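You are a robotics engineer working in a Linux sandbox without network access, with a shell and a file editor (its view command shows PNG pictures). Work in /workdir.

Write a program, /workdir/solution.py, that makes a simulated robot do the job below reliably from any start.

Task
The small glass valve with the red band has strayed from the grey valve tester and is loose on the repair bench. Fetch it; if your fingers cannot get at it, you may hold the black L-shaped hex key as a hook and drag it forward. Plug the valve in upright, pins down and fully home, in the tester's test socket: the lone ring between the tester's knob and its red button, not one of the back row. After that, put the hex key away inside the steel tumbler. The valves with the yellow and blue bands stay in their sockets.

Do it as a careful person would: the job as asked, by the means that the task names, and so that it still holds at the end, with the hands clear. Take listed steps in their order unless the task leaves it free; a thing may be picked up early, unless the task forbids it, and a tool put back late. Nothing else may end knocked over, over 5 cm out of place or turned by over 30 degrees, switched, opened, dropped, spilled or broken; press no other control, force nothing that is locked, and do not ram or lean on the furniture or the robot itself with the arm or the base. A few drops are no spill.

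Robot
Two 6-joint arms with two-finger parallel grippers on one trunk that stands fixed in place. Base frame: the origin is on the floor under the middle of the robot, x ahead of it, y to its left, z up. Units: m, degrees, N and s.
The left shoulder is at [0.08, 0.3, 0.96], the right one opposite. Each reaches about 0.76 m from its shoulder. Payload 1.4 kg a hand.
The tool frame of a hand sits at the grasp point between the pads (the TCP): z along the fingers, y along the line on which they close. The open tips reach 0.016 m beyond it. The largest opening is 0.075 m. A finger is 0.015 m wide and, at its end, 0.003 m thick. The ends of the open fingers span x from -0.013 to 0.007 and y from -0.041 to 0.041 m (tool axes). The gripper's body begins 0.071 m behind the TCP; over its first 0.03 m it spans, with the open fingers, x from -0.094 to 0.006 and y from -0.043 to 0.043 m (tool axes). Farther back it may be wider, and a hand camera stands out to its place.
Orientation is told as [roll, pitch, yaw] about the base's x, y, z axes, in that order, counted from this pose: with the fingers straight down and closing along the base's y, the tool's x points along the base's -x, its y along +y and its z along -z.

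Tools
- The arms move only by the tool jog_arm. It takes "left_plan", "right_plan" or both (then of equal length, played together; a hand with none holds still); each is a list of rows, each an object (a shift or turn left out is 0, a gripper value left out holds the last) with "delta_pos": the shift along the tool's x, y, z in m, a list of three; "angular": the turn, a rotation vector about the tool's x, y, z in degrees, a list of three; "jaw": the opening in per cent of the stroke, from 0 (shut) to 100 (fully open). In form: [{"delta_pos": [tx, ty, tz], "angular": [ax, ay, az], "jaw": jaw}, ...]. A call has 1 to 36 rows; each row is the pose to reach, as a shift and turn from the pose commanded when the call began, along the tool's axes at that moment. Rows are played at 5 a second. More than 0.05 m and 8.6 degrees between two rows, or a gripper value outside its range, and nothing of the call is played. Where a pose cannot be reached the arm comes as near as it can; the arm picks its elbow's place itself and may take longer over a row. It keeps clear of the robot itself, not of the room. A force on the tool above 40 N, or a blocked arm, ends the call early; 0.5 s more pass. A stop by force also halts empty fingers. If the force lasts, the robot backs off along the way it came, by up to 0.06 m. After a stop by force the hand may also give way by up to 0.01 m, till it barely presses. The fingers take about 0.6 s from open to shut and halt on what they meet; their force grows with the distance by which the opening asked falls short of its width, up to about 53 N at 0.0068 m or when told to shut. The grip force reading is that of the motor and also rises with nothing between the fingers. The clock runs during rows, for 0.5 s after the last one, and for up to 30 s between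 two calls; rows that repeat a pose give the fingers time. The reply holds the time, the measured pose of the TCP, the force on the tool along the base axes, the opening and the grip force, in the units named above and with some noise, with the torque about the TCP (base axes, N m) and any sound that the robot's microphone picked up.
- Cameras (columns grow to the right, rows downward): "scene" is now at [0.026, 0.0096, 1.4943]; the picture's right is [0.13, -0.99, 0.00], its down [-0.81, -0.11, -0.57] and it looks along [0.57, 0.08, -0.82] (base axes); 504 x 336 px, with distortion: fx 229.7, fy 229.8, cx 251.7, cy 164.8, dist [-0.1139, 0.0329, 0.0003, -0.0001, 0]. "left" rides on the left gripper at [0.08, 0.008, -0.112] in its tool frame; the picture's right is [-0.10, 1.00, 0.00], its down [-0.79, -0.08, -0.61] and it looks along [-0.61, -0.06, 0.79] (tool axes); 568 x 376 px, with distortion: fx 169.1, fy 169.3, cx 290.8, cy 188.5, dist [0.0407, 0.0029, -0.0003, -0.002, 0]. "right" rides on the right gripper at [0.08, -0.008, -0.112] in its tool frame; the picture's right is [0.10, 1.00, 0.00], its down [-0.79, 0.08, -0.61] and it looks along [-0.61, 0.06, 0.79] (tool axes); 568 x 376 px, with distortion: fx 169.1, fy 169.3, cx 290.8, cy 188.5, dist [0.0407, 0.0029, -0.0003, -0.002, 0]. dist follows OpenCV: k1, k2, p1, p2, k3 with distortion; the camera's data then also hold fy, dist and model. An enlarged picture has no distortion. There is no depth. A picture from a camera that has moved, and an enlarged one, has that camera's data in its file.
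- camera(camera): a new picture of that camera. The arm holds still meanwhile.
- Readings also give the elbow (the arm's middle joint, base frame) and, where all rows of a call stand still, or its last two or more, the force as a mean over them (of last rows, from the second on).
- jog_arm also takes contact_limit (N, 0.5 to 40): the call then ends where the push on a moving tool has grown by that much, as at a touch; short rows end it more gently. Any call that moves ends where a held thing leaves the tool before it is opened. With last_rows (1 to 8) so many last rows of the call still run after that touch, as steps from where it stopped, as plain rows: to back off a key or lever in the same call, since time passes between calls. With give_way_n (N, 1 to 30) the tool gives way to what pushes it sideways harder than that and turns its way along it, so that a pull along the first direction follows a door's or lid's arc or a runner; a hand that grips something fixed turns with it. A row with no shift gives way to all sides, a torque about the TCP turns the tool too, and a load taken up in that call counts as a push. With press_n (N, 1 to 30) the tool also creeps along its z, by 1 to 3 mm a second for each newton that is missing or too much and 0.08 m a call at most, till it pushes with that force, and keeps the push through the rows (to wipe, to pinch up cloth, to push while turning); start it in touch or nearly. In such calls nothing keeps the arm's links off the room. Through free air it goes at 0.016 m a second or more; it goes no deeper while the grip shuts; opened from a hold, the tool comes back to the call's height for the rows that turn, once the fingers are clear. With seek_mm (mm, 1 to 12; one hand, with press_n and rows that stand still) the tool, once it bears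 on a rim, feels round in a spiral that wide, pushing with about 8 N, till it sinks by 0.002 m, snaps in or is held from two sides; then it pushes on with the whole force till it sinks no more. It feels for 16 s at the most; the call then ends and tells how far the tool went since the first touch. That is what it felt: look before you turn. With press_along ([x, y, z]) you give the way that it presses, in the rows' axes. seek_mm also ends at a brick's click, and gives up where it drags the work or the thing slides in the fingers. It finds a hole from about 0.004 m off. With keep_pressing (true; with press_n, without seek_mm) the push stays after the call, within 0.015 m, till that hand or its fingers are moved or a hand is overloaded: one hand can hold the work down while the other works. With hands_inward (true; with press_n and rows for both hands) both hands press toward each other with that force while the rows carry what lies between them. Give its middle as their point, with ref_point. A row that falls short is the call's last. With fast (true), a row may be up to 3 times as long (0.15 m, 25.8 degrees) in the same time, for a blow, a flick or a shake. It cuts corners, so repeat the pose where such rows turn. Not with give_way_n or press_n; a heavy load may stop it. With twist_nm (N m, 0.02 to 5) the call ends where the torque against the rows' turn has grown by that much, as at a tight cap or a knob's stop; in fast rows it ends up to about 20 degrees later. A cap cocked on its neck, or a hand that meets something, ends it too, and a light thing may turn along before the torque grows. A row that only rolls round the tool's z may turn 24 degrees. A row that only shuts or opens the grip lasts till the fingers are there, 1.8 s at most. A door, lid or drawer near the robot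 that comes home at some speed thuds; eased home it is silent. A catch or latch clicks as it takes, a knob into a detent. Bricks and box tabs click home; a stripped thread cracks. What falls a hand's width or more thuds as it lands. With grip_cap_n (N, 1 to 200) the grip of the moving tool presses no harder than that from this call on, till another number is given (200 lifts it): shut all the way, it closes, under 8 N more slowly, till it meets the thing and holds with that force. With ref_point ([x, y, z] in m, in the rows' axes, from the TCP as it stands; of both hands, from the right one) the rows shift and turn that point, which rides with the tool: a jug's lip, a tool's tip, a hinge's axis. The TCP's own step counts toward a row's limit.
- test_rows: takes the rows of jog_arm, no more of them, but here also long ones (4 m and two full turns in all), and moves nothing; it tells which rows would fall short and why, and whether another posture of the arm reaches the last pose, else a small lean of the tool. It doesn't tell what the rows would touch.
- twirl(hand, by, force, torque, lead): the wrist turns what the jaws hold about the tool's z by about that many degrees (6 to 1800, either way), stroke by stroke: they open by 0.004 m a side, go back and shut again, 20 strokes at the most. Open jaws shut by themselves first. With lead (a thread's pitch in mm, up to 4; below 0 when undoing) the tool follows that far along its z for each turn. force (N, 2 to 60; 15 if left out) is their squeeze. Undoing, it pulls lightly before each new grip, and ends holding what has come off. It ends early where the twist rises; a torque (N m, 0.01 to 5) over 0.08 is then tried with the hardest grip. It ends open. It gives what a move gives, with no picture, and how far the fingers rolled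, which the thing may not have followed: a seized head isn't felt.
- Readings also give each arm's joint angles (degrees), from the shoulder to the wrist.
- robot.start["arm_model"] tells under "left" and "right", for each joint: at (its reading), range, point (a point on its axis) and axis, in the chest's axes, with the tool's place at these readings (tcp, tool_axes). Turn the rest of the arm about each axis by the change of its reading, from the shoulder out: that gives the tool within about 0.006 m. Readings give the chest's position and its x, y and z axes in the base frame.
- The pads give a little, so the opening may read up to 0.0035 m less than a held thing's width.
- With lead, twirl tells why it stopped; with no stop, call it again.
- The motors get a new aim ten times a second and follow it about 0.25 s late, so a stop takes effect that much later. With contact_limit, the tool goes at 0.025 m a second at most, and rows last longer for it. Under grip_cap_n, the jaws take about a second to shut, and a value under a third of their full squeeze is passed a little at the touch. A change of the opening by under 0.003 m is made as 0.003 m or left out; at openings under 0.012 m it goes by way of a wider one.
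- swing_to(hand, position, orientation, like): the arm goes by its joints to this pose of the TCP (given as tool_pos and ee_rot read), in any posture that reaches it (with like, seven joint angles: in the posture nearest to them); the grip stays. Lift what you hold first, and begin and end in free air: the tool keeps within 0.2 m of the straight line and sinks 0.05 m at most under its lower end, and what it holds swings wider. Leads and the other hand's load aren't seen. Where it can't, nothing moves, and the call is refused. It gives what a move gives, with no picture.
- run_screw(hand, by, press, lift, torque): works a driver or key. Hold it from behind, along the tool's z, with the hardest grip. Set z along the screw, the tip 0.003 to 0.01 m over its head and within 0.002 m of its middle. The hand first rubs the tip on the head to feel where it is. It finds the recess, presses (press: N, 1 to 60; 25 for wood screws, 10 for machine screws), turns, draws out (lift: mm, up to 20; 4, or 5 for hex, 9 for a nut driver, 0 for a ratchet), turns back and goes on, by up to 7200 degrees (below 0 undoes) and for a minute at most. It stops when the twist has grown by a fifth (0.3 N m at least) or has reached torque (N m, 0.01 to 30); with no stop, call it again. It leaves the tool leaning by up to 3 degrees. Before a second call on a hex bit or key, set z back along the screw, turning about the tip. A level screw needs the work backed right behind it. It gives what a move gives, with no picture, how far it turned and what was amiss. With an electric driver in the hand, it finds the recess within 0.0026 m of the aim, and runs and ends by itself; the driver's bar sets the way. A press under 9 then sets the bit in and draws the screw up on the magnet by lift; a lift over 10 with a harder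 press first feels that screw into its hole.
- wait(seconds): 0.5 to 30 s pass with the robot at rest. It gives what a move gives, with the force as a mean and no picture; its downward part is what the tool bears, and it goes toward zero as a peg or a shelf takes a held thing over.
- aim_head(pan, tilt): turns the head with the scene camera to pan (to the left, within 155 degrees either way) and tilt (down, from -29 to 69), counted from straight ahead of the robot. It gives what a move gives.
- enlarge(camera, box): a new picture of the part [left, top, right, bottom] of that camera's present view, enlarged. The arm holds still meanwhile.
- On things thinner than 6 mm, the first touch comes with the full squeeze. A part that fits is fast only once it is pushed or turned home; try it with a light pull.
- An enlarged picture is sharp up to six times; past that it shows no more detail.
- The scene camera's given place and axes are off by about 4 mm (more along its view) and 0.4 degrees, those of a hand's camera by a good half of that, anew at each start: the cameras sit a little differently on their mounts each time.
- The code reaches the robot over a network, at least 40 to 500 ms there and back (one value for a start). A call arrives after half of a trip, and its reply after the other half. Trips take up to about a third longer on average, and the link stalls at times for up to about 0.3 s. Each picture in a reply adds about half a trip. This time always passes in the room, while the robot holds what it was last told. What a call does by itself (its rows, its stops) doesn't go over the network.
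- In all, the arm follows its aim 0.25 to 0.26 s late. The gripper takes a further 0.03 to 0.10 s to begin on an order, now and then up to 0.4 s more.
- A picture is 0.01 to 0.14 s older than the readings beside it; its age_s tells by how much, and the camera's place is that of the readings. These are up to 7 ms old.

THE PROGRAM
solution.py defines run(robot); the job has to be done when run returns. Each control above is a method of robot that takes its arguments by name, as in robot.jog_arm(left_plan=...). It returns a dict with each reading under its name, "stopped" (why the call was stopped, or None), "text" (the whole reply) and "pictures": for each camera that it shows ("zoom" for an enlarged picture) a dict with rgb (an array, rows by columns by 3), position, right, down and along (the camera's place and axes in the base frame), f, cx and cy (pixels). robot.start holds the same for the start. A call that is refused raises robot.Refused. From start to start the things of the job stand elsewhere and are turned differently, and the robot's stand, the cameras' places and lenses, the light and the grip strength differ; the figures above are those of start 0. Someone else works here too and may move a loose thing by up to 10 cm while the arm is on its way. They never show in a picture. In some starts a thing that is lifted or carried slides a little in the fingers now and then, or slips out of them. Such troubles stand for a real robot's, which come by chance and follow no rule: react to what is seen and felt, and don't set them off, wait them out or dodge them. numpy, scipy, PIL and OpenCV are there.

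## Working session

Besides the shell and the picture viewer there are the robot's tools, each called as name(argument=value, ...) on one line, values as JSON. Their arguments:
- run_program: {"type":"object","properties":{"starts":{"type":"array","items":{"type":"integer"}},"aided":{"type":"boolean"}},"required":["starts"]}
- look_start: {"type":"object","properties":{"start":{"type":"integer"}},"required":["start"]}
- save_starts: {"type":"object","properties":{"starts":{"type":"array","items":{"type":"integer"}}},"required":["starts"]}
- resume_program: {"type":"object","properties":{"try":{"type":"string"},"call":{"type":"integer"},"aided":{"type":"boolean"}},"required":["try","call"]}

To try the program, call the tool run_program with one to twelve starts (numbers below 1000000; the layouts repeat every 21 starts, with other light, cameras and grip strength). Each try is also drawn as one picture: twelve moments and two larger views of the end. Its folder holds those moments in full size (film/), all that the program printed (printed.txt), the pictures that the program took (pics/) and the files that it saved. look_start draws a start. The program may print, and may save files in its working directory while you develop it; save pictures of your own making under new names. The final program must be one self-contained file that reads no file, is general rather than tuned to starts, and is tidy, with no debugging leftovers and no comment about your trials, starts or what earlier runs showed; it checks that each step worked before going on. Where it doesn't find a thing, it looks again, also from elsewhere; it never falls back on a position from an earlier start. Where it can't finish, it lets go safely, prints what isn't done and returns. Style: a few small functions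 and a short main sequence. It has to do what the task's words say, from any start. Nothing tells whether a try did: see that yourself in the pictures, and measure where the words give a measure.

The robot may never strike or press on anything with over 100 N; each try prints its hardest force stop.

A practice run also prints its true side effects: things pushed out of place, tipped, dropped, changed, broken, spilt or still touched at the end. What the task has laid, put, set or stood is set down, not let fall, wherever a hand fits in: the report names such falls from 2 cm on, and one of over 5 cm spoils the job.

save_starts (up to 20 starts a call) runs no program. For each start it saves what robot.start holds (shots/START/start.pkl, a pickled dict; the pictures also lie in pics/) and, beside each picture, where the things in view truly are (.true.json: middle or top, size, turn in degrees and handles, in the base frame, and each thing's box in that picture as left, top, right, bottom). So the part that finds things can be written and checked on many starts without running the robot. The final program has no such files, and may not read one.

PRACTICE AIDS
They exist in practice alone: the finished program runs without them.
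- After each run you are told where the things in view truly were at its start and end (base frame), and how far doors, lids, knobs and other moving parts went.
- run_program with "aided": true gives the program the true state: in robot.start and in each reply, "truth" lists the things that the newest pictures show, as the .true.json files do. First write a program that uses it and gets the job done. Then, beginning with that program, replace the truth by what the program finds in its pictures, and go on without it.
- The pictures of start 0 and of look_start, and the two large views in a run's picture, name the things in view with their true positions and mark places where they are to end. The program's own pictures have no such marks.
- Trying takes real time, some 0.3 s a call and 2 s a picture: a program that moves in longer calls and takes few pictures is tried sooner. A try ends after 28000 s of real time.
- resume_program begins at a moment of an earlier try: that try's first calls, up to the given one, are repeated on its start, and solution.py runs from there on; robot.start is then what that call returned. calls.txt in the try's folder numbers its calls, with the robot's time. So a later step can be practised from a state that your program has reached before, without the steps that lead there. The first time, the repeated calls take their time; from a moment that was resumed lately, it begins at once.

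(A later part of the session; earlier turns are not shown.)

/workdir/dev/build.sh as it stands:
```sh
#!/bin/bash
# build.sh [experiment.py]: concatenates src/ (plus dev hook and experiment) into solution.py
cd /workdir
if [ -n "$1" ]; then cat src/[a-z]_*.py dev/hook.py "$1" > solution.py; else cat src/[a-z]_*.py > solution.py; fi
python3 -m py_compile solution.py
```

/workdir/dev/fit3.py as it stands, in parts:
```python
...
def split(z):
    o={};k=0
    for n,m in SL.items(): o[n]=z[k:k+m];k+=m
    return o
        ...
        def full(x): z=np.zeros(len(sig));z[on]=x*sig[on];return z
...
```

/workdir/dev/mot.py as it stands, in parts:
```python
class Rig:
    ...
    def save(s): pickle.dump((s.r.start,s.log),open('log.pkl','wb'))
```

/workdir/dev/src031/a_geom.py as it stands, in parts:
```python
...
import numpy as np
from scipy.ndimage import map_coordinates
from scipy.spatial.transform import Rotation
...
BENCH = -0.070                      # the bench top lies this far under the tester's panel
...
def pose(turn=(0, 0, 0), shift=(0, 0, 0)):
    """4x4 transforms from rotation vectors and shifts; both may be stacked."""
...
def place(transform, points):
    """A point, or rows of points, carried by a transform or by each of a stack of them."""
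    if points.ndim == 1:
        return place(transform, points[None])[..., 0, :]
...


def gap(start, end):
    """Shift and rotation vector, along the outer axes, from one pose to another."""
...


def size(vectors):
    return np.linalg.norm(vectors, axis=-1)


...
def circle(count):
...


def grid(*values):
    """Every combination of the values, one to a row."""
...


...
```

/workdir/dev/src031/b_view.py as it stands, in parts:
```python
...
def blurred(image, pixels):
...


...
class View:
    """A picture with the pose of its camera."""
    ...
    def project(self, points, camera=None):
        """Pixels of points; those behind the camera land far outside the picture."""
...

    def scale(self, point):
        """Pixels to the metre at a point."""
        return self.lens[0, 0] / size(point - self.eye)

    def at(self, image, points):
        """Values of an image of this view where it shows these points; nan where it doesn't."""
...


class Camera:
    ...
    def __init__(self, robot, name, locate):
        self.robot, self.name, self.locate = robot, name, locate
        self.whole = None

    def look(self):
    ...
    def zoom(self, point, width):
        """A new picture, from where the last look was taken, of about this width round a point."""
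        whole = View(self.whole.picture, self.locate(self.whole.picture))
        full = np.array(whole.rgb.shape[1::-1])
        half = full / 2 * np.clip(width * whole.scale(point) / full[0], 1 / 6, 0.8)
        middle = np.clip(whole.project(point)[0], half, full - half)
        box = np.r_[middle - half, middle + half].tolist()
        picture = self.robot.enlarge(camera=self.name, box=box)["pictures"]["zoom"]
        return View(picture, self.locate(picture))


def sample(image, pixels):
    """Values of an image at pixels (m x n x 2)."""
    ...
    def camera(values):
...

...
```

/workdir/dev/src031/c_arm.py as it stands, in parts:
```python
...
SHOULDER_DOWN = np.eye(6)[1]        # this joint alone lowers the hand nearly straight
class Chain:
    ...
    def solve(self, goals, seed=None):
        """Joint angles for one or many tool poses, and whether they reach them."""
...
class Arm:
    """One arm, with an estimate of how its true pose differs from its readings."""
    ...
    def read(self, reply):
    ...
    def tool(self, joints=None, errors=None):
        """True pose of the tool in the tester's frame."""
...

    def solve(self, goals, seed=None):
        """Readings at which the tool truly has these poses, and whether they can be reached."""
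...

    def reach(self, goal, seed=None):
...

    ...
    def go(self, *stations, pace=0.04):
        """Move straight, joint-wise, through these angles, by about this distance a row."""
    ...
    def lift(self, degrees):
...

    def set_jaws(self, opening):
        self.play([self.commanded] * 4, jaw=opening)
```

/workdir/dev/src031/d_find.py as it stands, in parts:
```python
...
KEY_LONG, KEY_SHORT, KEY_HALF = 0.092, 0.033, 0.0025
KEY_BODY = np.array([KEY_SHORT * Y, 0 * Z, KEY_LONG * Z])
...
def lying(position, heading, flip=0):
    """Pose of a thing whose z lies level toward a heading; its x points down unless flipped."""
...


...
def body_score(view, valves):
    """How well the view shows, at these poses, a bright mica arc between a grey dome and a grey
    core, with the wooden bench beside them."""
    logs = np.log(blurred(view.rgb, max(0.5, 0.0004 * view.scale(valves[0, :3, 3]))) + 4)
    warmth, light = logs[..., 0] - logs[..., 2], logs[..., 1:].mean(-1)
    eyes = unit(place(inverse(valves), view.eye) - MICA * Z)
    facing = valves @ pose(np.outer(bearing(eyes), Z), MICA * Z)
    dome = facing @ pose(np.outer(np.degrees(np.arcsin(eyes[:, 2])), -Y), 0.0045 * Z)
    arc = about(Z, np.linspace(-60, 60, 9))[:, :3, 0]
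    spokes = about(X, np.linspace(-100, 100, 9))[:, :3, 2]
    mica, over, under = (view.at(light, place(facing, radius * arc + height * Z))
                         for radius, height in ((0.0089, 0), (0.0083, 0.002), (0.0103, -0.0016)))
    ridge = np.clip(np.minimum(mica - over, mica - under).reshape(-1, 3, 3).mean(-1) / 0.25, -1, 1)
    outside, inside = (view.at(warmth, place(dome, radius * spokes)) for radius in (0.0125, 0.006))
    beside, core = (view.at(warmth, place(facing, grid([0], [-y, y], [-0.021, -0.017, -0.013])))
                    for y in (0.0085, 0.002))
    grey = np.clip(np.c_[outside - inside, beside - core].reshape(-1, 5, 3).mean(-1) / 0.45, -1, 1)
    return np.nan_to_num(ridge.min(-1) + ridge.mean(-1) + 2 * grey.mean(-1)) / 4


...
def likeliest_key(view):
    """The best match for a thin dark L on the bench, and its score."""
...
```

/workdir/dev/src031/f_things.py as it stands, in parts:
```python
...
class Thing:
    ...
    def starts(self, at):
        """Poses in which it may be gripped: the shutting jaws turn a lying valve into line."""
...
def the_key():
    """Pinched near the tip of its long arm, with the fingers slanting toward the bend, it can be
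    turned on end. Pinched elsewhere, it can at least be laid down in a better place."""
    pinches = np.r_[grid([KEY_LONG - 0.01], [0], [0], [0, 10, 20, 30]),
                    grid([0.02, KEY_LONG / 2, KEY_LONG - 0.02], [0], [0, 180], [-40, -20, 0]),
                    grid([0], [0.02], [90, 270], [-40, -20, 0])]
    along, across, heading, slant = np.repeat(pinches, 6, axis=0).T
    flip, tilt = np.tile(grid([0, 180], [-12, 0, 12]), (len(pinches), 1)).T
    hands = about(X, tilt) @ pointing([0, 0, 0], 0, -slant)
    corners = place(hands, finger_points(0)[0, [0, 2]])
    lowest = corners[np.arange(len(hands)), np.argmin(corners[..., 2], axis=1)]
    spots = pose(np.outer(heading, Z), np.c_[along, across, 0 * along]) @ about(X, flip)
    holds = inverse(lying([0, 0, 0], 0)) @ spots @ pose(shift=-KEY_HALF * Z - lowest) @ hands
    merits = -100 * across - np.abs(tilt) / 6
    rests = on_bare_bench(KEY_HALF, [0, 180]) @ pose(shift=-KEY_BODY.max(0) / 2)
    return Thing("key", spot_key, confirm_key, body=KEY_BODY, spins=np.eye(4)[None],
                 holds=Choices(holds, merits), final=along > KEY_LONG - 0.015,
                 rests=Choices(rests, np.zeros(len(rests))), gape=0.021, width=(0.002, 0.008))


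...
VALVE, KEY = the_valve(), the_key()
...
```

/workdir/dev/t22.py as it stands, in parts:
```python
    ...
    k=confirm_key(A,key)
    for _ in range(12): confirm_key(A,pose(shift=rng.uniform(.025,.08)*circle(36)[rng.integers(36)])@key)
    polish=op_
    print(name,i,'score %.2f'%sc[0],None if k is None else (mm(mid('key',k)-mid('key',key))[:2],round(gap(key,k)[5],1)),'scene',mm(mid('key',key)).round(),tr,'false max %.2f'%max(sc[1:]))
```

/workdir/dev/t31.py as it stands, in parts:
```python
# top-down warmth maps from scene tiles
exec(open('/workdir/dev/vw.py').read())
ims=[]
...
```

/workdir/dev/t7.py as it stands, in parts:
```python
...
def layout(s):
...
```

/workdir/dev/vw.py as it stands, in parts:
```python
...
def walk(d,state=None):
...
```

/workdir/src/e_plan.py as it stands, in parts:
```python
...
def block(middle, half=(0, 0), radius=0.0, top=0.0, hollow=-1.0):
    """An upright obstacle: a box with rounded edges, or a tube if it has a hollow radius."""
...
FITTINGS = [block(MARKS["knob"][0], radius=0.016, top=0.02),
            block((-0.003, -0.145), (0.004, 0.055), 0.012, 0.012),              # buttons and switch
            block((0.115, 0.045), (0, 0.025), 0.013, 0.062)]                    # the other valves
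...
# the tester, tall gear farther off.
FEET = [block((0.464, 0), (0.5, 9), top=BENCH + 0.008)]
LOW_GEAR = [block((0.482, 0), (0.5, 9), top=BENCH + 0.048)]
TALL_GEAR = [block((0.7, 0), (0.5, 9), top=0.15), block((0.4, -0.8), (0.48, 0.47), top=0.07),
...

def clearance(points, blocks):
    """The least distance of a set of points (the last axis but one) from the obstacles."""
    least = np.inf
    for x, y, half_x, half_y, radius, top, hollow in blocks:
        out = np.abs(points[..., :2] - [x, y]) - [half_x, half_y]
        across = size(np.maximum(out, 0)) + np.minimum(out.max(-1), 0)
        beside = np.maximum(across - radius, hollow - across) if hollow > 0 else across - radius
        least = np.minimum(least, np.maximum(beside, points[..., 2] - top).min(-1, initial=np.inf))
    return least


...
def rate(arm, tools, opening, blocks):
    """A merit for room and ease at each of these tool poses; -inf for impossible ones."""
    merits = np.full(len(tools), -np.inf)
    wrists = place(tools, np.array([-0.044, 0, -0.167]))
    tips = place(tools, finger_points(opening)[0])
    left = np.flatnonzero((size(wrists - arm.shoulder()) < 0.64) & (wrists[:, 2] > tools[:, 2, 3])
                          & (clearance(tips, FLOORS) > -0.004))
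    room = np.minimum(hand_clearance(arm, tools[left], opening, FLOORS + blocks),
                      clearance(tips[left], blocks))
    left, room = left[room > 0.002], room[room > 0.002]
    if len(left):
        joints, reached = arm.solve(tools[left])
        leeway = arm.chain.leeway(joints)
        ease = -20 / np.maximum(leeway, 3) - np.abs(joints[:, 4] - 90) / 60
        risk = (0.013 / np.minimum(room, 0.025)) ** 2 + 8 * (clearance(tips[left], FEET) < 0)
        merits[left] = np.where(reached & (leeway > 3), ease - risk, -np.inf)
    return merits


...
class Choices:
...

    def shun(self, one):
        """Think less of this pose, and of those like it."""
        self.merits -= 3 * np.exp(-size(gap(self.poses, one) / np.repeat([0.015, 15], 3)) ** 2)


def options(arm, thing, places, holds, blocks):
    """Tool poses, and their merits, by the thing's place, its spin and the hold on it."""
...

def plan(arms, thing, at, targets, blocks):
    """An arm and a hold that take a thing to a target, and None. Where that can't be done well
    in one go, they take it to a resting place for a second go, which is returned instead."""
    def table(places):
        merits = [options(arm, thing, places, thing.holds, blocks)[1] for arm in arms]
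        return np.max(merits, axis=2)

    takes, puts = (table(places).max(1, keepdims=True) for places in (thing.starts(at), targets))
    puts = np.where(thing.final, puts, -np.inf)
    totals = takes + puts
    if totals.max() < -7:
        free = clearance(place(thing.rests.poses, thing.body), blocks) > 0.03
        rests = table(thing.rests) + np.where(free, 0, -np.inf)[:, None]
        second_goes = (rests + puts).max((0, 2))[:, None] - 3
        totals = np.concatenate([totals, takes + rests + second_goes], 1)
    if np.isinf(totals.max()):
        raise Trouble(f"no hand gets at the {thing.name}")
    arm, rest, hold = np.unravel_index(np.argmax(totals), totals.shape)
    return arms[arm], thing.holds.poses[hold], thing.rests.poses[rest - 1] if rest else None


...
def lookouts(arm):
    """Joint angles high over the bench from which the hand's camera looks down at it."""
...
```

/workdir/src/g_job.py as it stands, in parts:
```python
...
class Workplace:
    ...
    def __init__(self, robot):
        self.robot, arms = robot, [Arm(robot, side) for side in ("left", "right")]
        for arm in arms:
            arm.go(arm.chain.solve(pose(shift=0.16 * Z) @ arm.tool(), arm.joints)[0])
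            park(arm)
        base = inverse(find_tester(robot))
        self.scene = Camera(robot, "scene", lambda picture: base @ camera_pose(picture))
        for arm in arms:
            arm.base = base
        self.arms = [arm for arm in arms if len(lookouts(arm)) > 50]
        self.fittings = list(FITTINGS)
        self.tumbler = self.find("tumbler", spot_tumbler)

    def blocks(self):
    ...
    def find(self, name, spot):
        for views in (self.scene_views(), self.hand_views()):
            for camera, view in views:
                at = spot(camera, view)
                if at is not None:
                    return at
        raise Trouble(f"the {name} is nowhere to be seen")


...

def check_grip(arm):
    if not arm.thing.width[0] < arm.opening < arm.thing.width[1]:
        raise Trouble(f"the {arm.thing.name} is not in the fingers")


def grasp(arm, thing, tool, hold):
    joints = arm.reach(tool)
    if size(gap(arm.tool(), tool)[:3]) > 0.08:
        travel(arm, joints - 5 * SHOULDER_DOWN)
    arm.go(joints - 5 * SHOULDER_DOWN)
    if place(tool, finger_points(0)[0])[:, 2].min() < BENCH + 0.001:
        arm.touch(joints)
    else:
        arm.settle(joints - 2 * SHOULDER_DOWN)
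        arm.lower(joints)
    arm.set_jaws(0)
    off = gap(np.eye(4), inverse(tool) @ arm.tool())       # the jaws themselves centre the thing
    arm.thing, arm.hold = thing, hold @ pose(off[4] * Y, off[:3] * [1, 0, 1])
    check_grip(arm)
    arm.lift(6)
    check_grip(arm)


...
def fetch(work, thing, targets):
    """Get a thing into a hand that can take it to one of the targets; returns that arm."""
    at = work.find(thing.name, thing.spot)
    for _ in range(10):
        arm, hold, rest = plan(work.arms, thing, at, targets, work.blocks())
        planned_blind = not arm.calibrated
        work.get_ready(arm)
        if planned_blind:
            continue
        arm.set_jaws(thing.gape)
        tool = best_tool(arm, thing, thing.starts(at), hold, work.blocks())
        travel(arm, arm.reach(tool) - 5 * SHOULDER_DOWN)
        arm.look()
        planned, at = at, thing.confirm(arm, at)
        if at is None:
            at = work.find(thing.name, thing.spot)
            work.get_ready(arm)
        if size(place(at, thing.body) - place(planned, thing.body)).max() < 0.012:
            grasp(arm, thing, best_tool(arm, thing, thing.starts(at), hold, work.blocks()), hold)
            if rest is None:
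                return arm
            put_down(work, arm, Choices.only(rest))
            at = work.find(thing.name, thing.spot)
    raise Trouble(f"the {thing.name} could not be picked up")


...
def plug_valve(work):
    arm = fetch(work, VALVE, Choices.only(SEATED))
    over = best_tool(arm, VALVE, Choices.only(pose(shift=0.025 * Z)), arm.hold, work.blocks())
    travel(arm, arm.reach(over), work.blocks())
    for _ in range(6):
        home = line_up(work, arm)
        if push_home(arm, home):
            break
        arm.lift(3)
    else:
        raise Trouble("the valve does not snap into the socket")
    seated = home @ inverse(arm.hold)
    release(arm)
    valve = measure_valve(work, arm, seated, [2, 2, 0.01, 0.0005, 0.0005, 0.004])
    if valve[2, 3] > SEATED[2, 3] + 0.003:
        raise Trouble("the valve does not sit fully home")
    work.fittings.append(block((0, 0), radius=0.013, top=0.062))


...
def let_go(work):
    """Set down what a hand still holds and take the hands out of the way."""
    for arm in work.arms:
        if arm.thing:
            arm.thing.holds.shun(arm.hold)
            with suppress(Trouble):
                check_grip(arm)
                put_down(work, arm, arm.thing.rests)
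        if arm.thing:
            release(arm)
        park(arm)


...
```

View /workdir/dev/v.png

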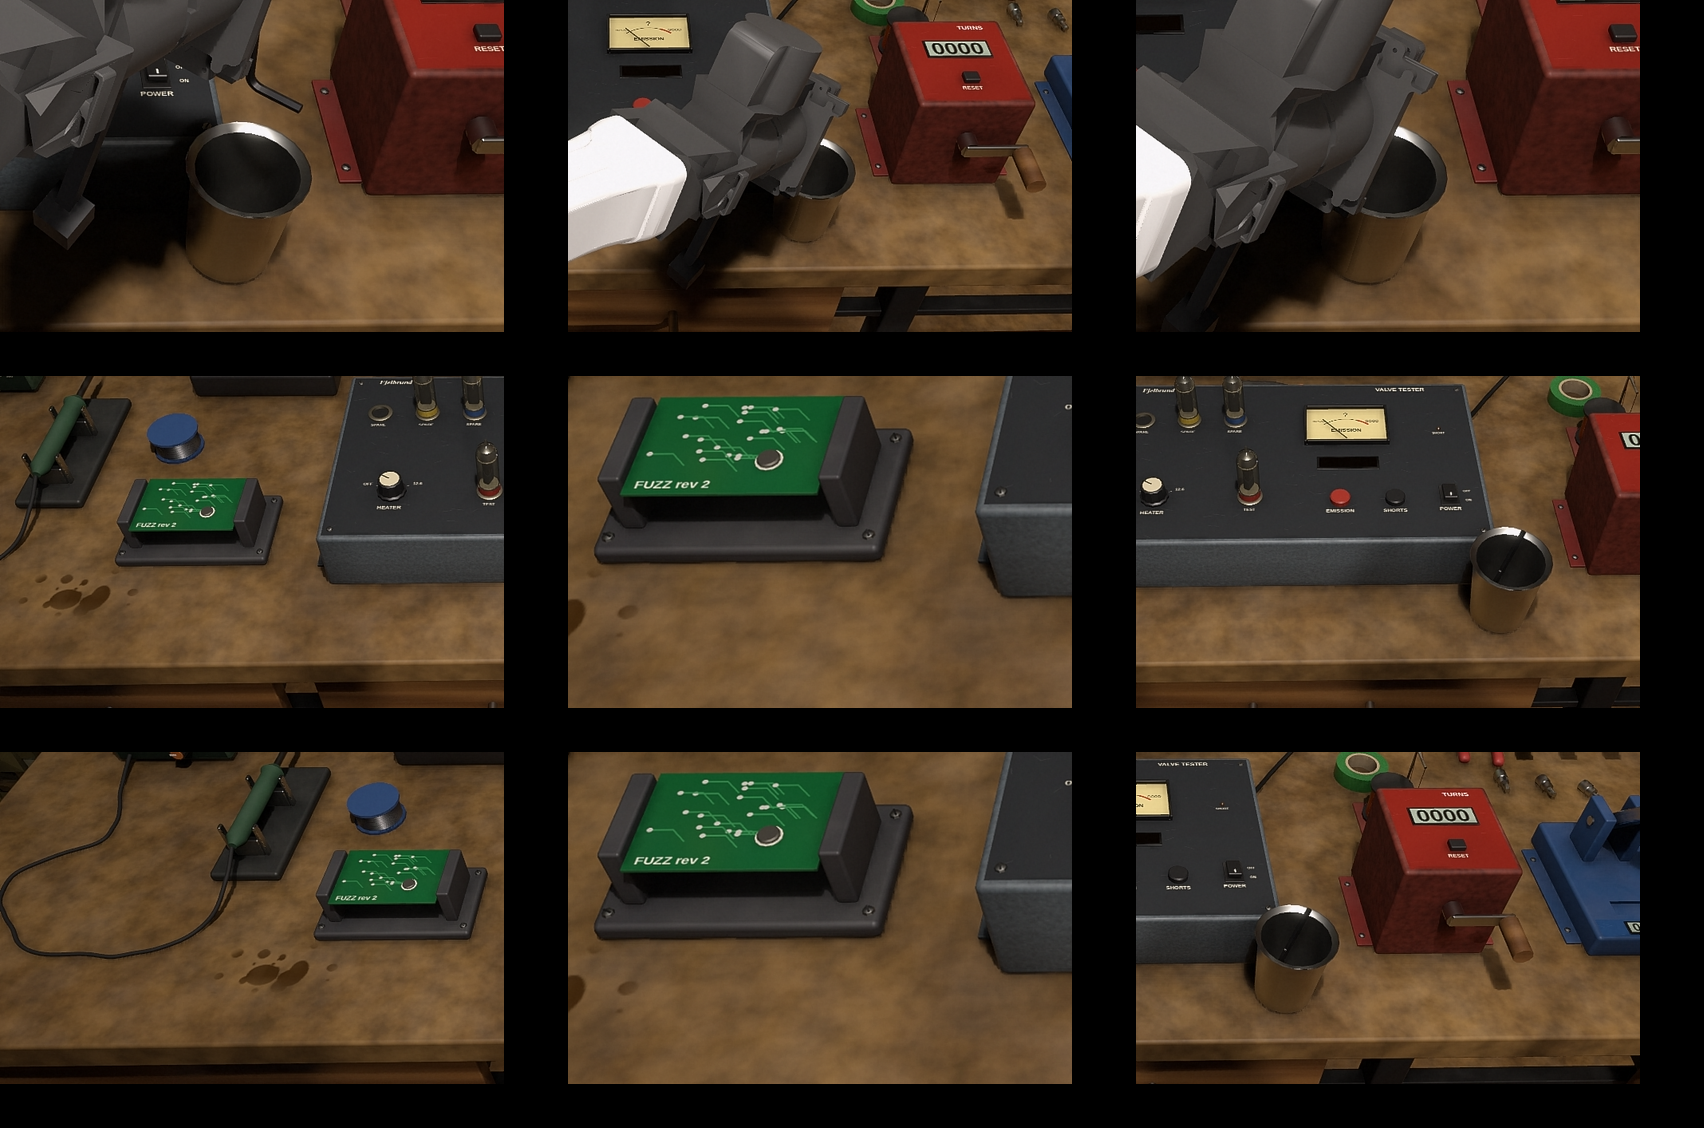

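View /workdir/runs/031_start123/film.png

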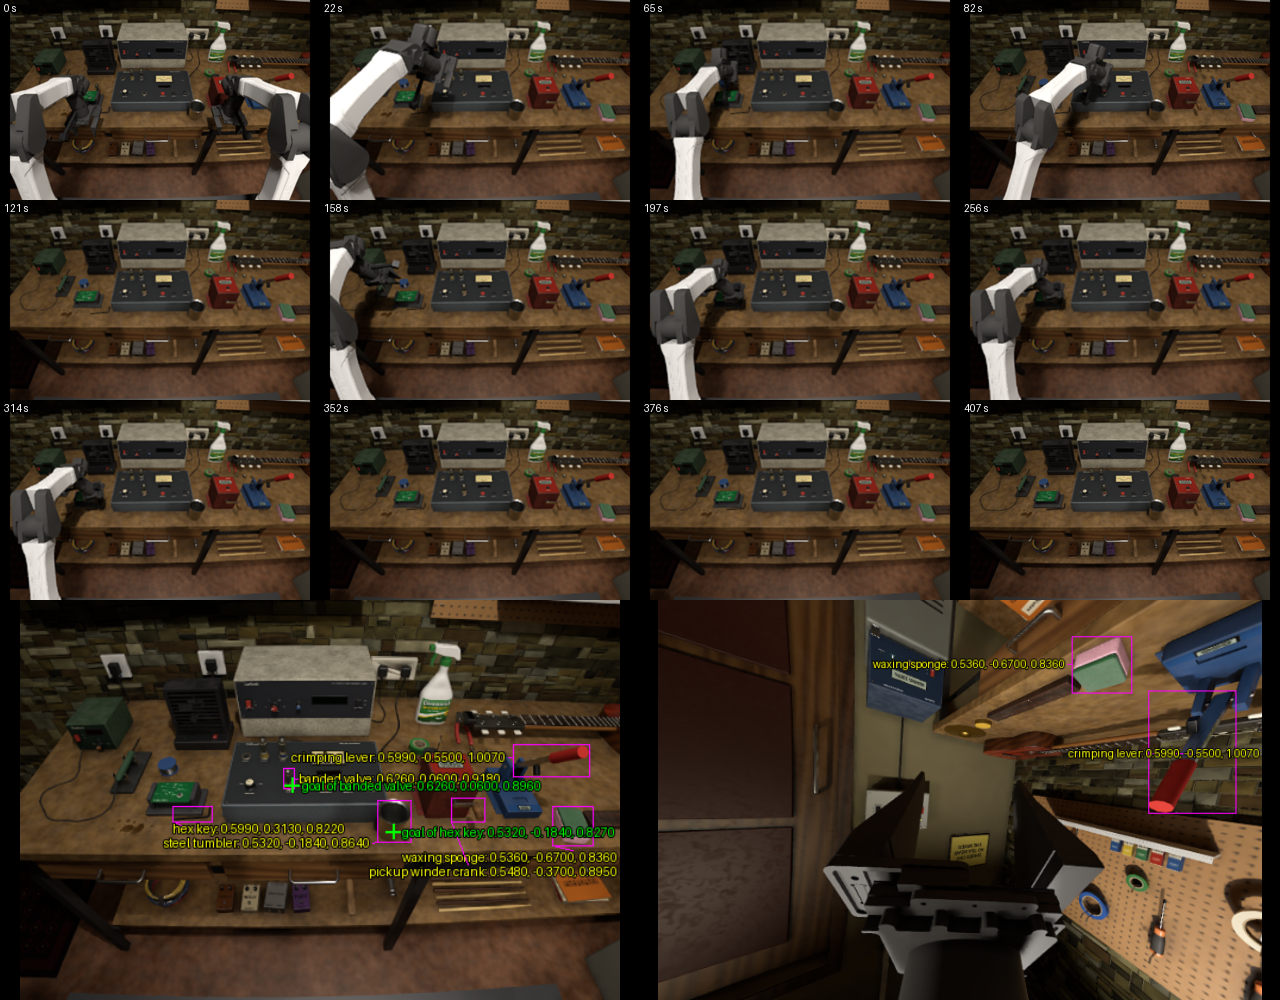

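```bash
cd /workdir && cp -r src dev/src033 && python3 - <<'E'
import re
def sub(f,a,b,n=1):
    s=open('src/'+f).read();assert s.count(a)>=1,(f,a);open('src/'+f,'w').write(s.replace(a,b) if n==0 else s.replace(a,b,n))
sub('a_geom.py','from scipy.ndimage import map_coordinates','from scipy.ndimage import grey_closing, map_coordinates')
sub('b_view.py','''    def scale(self, point):''','''    def warmth(self, blur):
        """About 0.6 more on the wooden bench than on grey things."""
        return np.log(blurred(self.rgb, blur) + 4) @ np.float32([1, 0, -1])

    def scale(self, point):''')
sub('b_view.py','''        self.whole = None
''','''        self.whole = self.close_up = None
''')
sub('b_view.py','''        return View(picture, self.locate(picture))


def sample''','''        self.close_up = View(picture, self.locate(picture))
        return self.close_up


def sample''')
sub('c_arm.py','''    def set_jaws(self''','''    def rise(self, height):
        """Go straight up. The shoulder leads, so that nothing is dragged along the bench."""
        above = self.solve(pose(shift=height * Z) @ self.tool(), self.joints)[0]
        self.go(self.joints - 2 * SHOULDER_DOWN, above, pace=0.015)

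    def set_jaws(self''')
sub('e_plan.py','''FEET = [block((0.464, 0), (0.5, 9), top=BENCH + 0.008)]
''','')
sub('e_plan.py',''' + 8 * (clearance(tips[left], FEET) < 0)''','')
sub('e_plan.py','''def clearance(points''','''def clutter(view, key):
    """Low obstacles wherever the view shows no wood round the key, which is too thin to count."""
    across, along = (np.arange(-0.03, arm + 0.03, 0.003) for arm in (KEY_SHORT, KEY_LONG))
    cells = place(key, grid([0], across, along)).reshape(len(across), len(along), 3)
    warmth = view.at(view.warmth(1), cells)
    wood = np.nanpercentile(warmth, 70)
    covered = grey_closing(np.nan_to_num(warmth, nan=wood), 4) < wood - 0.3
    return [block(cell, radius=0.0015, top=BENCH + 0.008) for cell in cells[covered]]


def clearance(points''')
sub('e_plan.py','''    def shun(self, one):
        """Think less of this pose, and of those like it."""
        self.merits -= 3 * np.exp(-size(gap(self.poses, one) / np.repeat([0.015, 15], 3)) ** 2)''','''    def shun(self, one, by):
        """Think less of this pose, and of those like it."""
        self.merits -= by * np.exp(-size(gap(self.poses, one) / np.repeat([0.015, 15], 3)) ** 2)''')
sub('e_plan.py','''def plan(arms, thing, at, targets, blocks):''','''def plan(arms, thing, at, targets, blocks, close_up):''')
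sub('e_plan.py','''    def table(places):
        merits = [options(arm, thing, places, thing.holds, blocks)[1] for arm in arms]
        return np.max(merits, axis=2)

    takes, puts = (table(places).max(1, keepdims=True) for places in (thing.starts(at), targets))
    puts = np.where(thing.final, puts, -np.inf)
''','''    def table(places, more_blocks=()):
        merits = [options(arm, thing, places, thing.holds, [*blocks, *more_blocks])[1]
                  for arm in arms]
        return np.max(merits, axis=2)

    takes = table(thing.starts(at)).max(1, keepdims=True)
    if thing is KEY:
        takes = np.maximum(table(thing.starts(at), clutter(close_up, at)), takes - 20)
    puts = np.where(thing.final, table(targets).max(1, keepdims=True), -np.inf)
''')
sub('g_job.py','''        self.fittings = list(FITTINGS)
''','''        self.fittings, self.close_up = list(FITTINGS), None
''')
sub('g_job.py','''                if at is not None:
                    return at
''','''                if at is not None:
                    self.close_up = camera.close_up
                    return at
''')
sub('g_job.py','''plan(work.arms, thing, at, targets, work.blocks())''','''plan(work.arms, thing, at, targets, work.blocks(), work.close_up)''')
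sub('g_job.py','''def grasp(arm, thing, tool, hold):
    joints = arm.reach(tool)
''','''def grasp(arm, thing, tool, hold):
    thing.holds.shun(hold, 2.5)     # till it has proved to grip
    joints = arm.reach(tool)
''')
sub('g_job.py','''    check_grip(arm)
    arm.lift(6)
    check_grip(arm)
''','''    check_grip(arm)
    thing.holds.shun(hold, -2.5)
    arm.rise(0.06)
    check_grip(arm)
''')
sub('g_job.py','arm.thing.holds.shun(arm.hold)','arm.thing.holds.shun(arm.hold, 0.7)')
sub('g_job.py','''    for _ in range(6):
        try:
            let_go''','''    for _ in range(12):
        try:
            let_go''')
sub('d_find.py','''    logs = np.log(blurred(view.rgb, max(0.5, 0.0004 * view.scale(valves[0, :3, 3]))) + 4)
    warmth, light = logs[..., 0] - logs[..., 2], logs[..., 1:].mean(-1)
''','''    blur = max(0.5, 0.0004 * view.scale(valves[0, :3, 3]))
    warmth, light = view.warmth(blur), np.log(blurred(view.rgb, blur) + 4)[..., 1:].mean(-1)
''')
E
cat dev/dl.py; ls runs/*/log.pkl | tr '\n' ' '
cat > dev/t32.py <<'E'
# clutter on logged key close-ups: t32.py RUN...
exec(open('/workdir/dev/vw.py').read())
ims=[]
for run in sys.argv[1:]:
    n=0;last=None
    for i,tag,v,tr,a in walk(run):
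        if not tag.endswith('*') or 'key' not in tr or tr['key'][0][2]>BENCH+.005: continue
        c=tr['key'][0];w=v.rgb.shape[1]/v.scale(c)
        if abs(w-.22)>.025 or size(v.project(c)[0]-np.array(v.rgb.shape[1::-1])/2)>120: continue
        if last is not None and size(last-c)<.01: continue
        key,sc=likeliest_key(v)
        if sc<.85: continue
        last=c;B=np.array(clutter(v,key)).reshape(-1,7);im=(255*(v.rgb[...,::-1]/255)**.7).astype(np.uint8).copy()
        if len(B):
            for p in v.project(np.c_[B[:,:2],np.full(len(B),BENCH+KEY_HALF)]): cv2.circle(im,tuple(p.astype(int)),2,(0,0,255),-1)
        cv2.putText(im,'%s %d %s'%(run,i,tag),(5,25),0,.8,(255,255,255),2);ims.append(cv2.resize(im,(300,200),interpolation=cv2.INTER_AREA));n+=1
        if n>=2: break
ims+=[0*ims[0]]*(-len(ims)%6)
cv2.imwrite('/workdir/dev/v.png',np.vstack([np.hstack(ims[k:k+6]) for k in range(0,len(ims),6)]))
E
```

```text
import sys,pickle,json,glob,time,os
sys.path.insert(0,'/workdir/dev')
for f in sorted(glob.glob('/workdir/src/[a-z]_*.py')): exec(open(f).read())
from mont import mont
np.set_printoptions(precision=2,suppress=True,linewidth=200)
def dots(v,sets,k=1,gain=1,crop=None):
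    im=np.clip(255*(v.rgb[...,::-1]/255*gain)**.7,0,255).astype(np.uint8);im=cv2.resize(im,None,fx=k,fy=k,interpolation=cv2.INTER_CUBIC)
    for P,c in sets:
        for u in (v.project(P)+.5)*k-.5: cv2.circle(im,tuple((np.clip(u,-1e4,1e4)*8).astype(int).tolist()),8,c,-1,cv2.LINE_AA,3)
    if crop is not None:
        u=(v.project(crop[0])[0]*k).astype(int);w=crop[1];h=int(w*.662);im=cv2.copyMakeBorder(im,w,w,w,w,0);u=np.clip(u,0,np.array(im.shape[1::-1])-2*w)+w;im=im[u[1]-h:u[1]+h,u[0]-w:u[0]+w]
    return im
runs/005_start0/log.pkl runs/007_start1/log.pkl runs/008_start1/log.pkl runs/009_start1/log.pkl runs/010_start1/log.pkl runs/011_start1/log.pkl runs/012_start1/log.pkl runs/013_start1/log.pkl runs/014_start1/log.pkl runs/016_start12/log.pkl runs/016_start14/log.pkl runs/016_start3/log.pkl runs/016_start4/log.pkl runs/016_start8/log.pkl runs/017_start14/log.pkl runs/018_start14/log.pkl runs/019_start14/log.pkl runs/020_start14/log.pkl runs/021_start14/log.pkl runs/022_start11/log.pkl runs/023_start4/log.pkl runs/024_start4/log.pkl runs/025_start11/log.pkl runs/026_start0/log.pkl runs/026_start3/log.pkl runs/026_start5/log.pkl runs/026_start7/log.pkl runs/026_start9/log.pkl runs/027_start12/log.pkl runs/027_start29/log.pkl runs/027_start31/log.pkl runs/027_start34/log.pkl runs/027_start36/log.pkl runs/027_start37/log.pkl runs/027_start40/log.pkl runs/027_start44/log.pkl runs/028_start22/log.pkl runs/028_start31/log.pkl runs/028_start34/log.pkl runs/028_start35/log.pkl runs/028_start38/log.pkl runs/028_start39/log.pkl runs/029_start0/log.pkl runs/029_start1/log.pkl runs/029_start13/log.pkl runs/029_start3/log.pkl runs/029_start4/log.pkl runs/029_start8/log.pkl runs/030_start0/log.pkl runs/030_start13/log.pkl runs/030_start8/log.pkl runs/031_start109/log.pkl runs/031_start111/log.pkl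 runs/031_start119/log.pkl runs/031_start122/log.pkl runs/031_start124/log.pkl runs/031_start125/log.pkl runs/032_start107/log.pkl runs/032_start116/log.pkl runs/032_start121/log.pkl runs/032_start123/log.pkl runs/033_start0/log.pkl runs/033_start20/log.pkl 
```

```bash
cd /workdir && time python3 dev/t32.py 026_start0 026_start3 026_start5 026_start7 026_start9 027_start12 027_start29 027_start31 027_start34 027_start36 027_start37 027_start40 027_start44 028_start22 028_start31 028_start35 028_start38 028_start39 031_start109 031_start111 031_start119 031_start122 031_start124 031_start125 032_start107 032_start116 032_start121 032_start123 2>&1 | tail -5; python3 -c "
from PIL import Image;print(Image.open('dev/v.png').size)"
```

```text
(1800, 600)
real	0m38.809s
user	0m45.937s
sys	0m6.331s
```

View /workdir/dev/v.png

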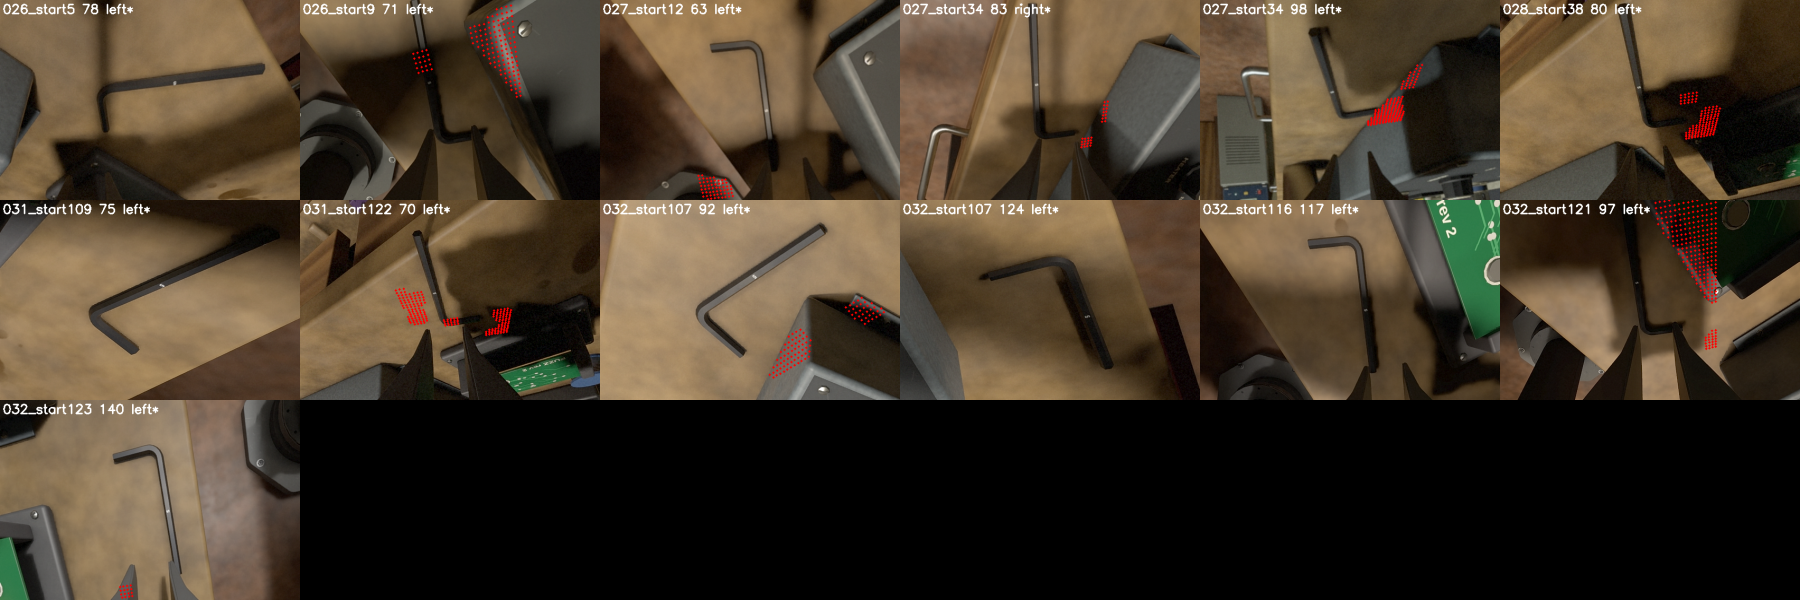

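```bash
cd /workdir && sed -i "s/if abs(w-.22)>.025 or/if tag!='scene*' or w>.4 or/; s/if n>=2: break/if n>=3: break/" dev/t32.py && time python3 dev/t32.py 026_start0 026_start3 026_start5 026_start7 026_start9 027_start12 027_start29 027_start31 027_start34 027_start36 027_start37 027_start40 027_start44 028_start22 028_start31 028_start35 028_start38 028_start39 031_start109 031_start111 031_start119 031_start122 031_start124 031_start125 032_start107 032_start116 032_start121 032_start123 2>&1 | tail -5; python3 -c "
from PIL import Image;im=Image.open('dev/v.png');print(im.size);im.resize((im.width*2//3,im.height*2//3),Image.LANCZOS).save('dev/v.png')"
```

```text
(1800, 1400)
real	0m46.741s
user	0m59.216s
sys	0m6.650s
```

View /workdir/dev/v.png

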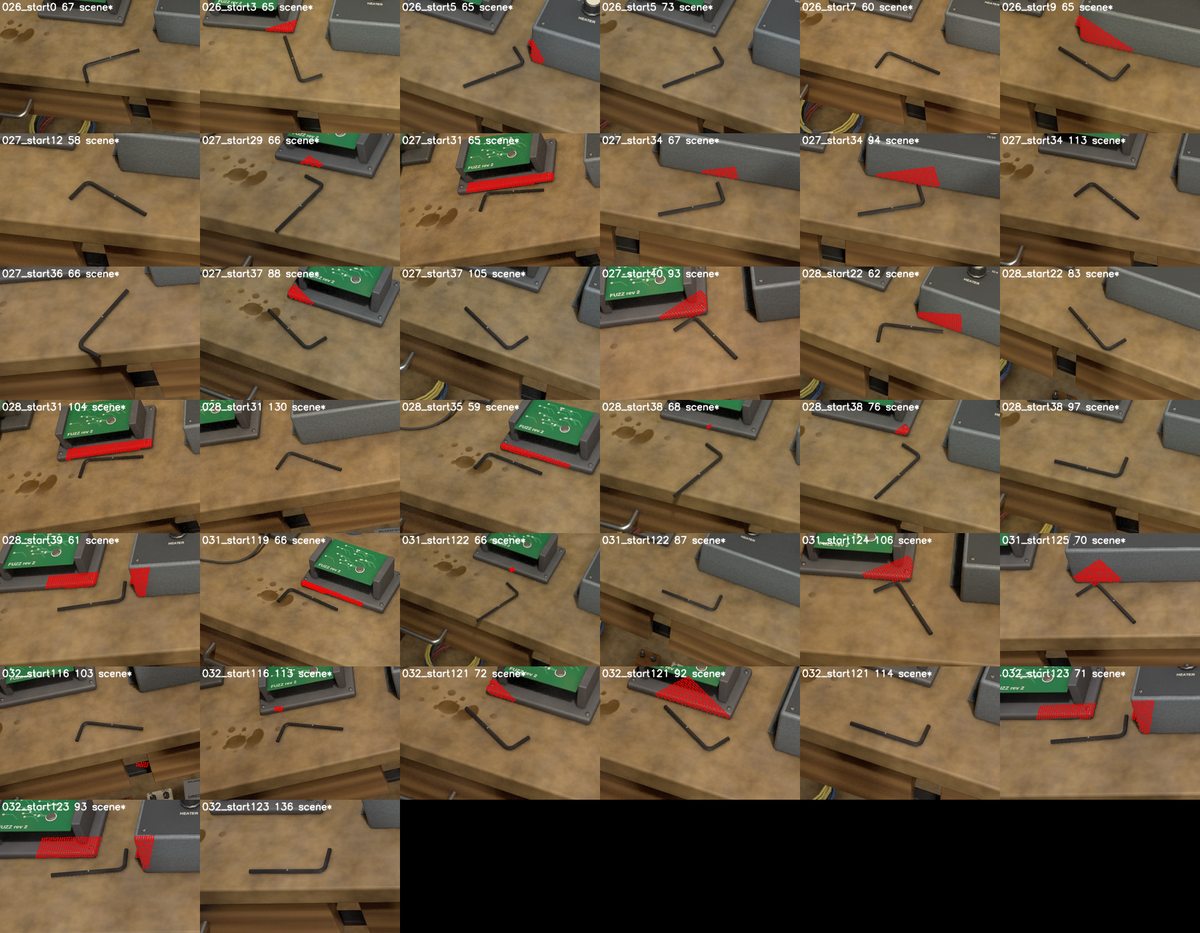

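```bash
cd /workdir && sed -i 's/wood = np.nanpercentile(warmth, 70)/wood = np.nanpercentile(warmth, 60)/' src/e_plan.py
cat > dev/t33.py <<'E'
# coverage of keys near the holder/tester: t33.py N seed starts...
exec(open('/workdir/dev/t7.py').read().split("if __name__")[0])
if os.environ.get('PRE'): exec(os.environ['PRE'])
BASE=[block((.0165,.305),(.0465,.077),top=BENCH+.008),block((.05,-.04),(.09,.213),top=BENCH+.003)]
TEST=[block((.05,-.04),(.106,.2))]
def clutter(view,key):
    cells=place(key,grid([0],*(np.arange(-.03,a+.03,.003) for a in(KEY_SHORT,KEY_LONG))))
    return [block(c,radius=.0015,top=BENCH+.008) for c in cells[clearance(cells[:,None],BASE+TEST)<0]]
N=int(sys.argv[1]);L=np.r_[np.linspace(KEY_SHORT*Y,0*Z,8),np.linspace(0*Z,KEY_LONG*Z,20)];ims=[]
for s in map(int,sys.argv[3:]):
    rng=np.random.default_rng(int(sys.argv[2]))
    r,arms,T,S=layout(s);arms=[a for a in arms if len(lookouts(a))>50];out=[]
    im=np.full((330,560,3),255,np.uint8);px=lambda p:tuple(int(v) for v in((.46-p[1])*1200,(.11-p[0])*1200))
    for b in BASE+TEST: cv2.rectangle(im,px((b[0]-b[2],b[1]-b[3])),px((b[0]+b[2],b[1]+b[3])),(200,200,200),-1)
    blocks=FITTINGS+[block((0,0),radius=.013,top=.062)]
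    while len(out)<N:
        at=lying([rng.uniform(-.1,.0),rng.uniform(.08,.42),BENCH+KEY_HALF],rng.uniform(0,360),180*rng.integers(2))@pose(shift=-KEY_BODY.max(0)/2)
        c=clearance(place(at,L),BASE+TEST)
        if not .003<c<.014: continue
        m=np.array([options(a,KEY,KEY.starts(at),KEY.holds,blocks+clutter(0,at))[1][0,0] for a in arms]);best=m.max();out.append(best)
        if best<-9: cv2.polylines(im,[np.array([px(p) for p in place(at,KEY_BODY)])],False,(0,0,255) if np.isinf(best) else (0,160,255),2)
    out=np.array(out);print(s,'inf',np.isinf(out).sum(),'<-12',(out<-12).sum(),'<-7',(out<-7).sum(),'of',N,flush=True);ims.append(im)
cv2.imwrite('/workdir/dev/v.png',np.hstack(ims))
E
time python3 dev/t33.py 80 1 18 4 11
```

```text
18 inf 3 <-12 3 <-7 7 of 80
4 inf 3 <-12 4 <-7 7 of 80
11 inf 4 <-12 6 <-7 8 of 80
real	1m2.567s
user	1m2.313s
sys	0m0.142s
```

View /workdir/dev/v.png

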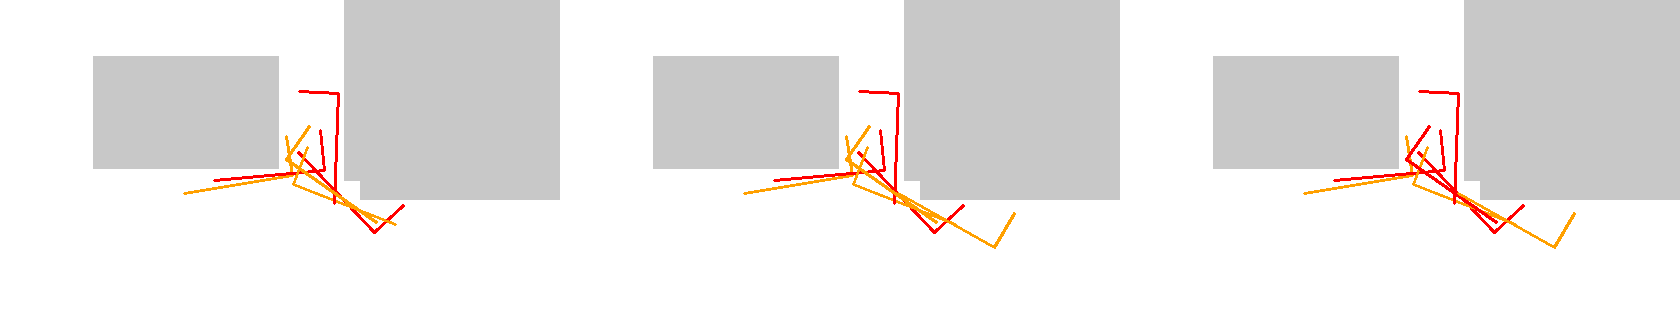

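```bash
cd /workdir && python3 - <<'E'
s=open('src/f_things.py').read()
s=s.replace('''grid([0.02, KEY_LONG / 2, KEY_LONG - 0.02], [0], [0, 180], [-40, -20, 0]),
                    grid([0], [0.02], [90, 270], [-40, -20, 0])]''','''grid([0.015, 0.03, 0.05, KEY_LONG - 0.017], [0], [0, 180], [-40, -20, 0]),
                    grid([0], [0.015, 0.024], [90, 270], [-40, -20, 0])]''')
s=s.replace("merits = -100 * across - np.abs(tilt) / 6","merits = -2 * (across > 0) - np.abs(tilt) / 6 - (along + across < 0.02)")
open('src/f_things.py','w').write(s)
E
time python3 dev/t33.py 80 1 18 4 11
```

```text
18 inf 2 <-12 4 <-7 7 of 80
4 inf 2 <-12 5 <-7 7 of 80
11 inf 3 <-12 5 <-7 7 of 80
real	1m26.465s
user	1m25.797s
sys	0m0.164s
```

```bash
cd /workdir && cp dev/src033/f_things.py src/f_things.py && dev/build.sh dev/x0.py && awk 'length>100' src/*.py | head
```

```text
(no output)
```

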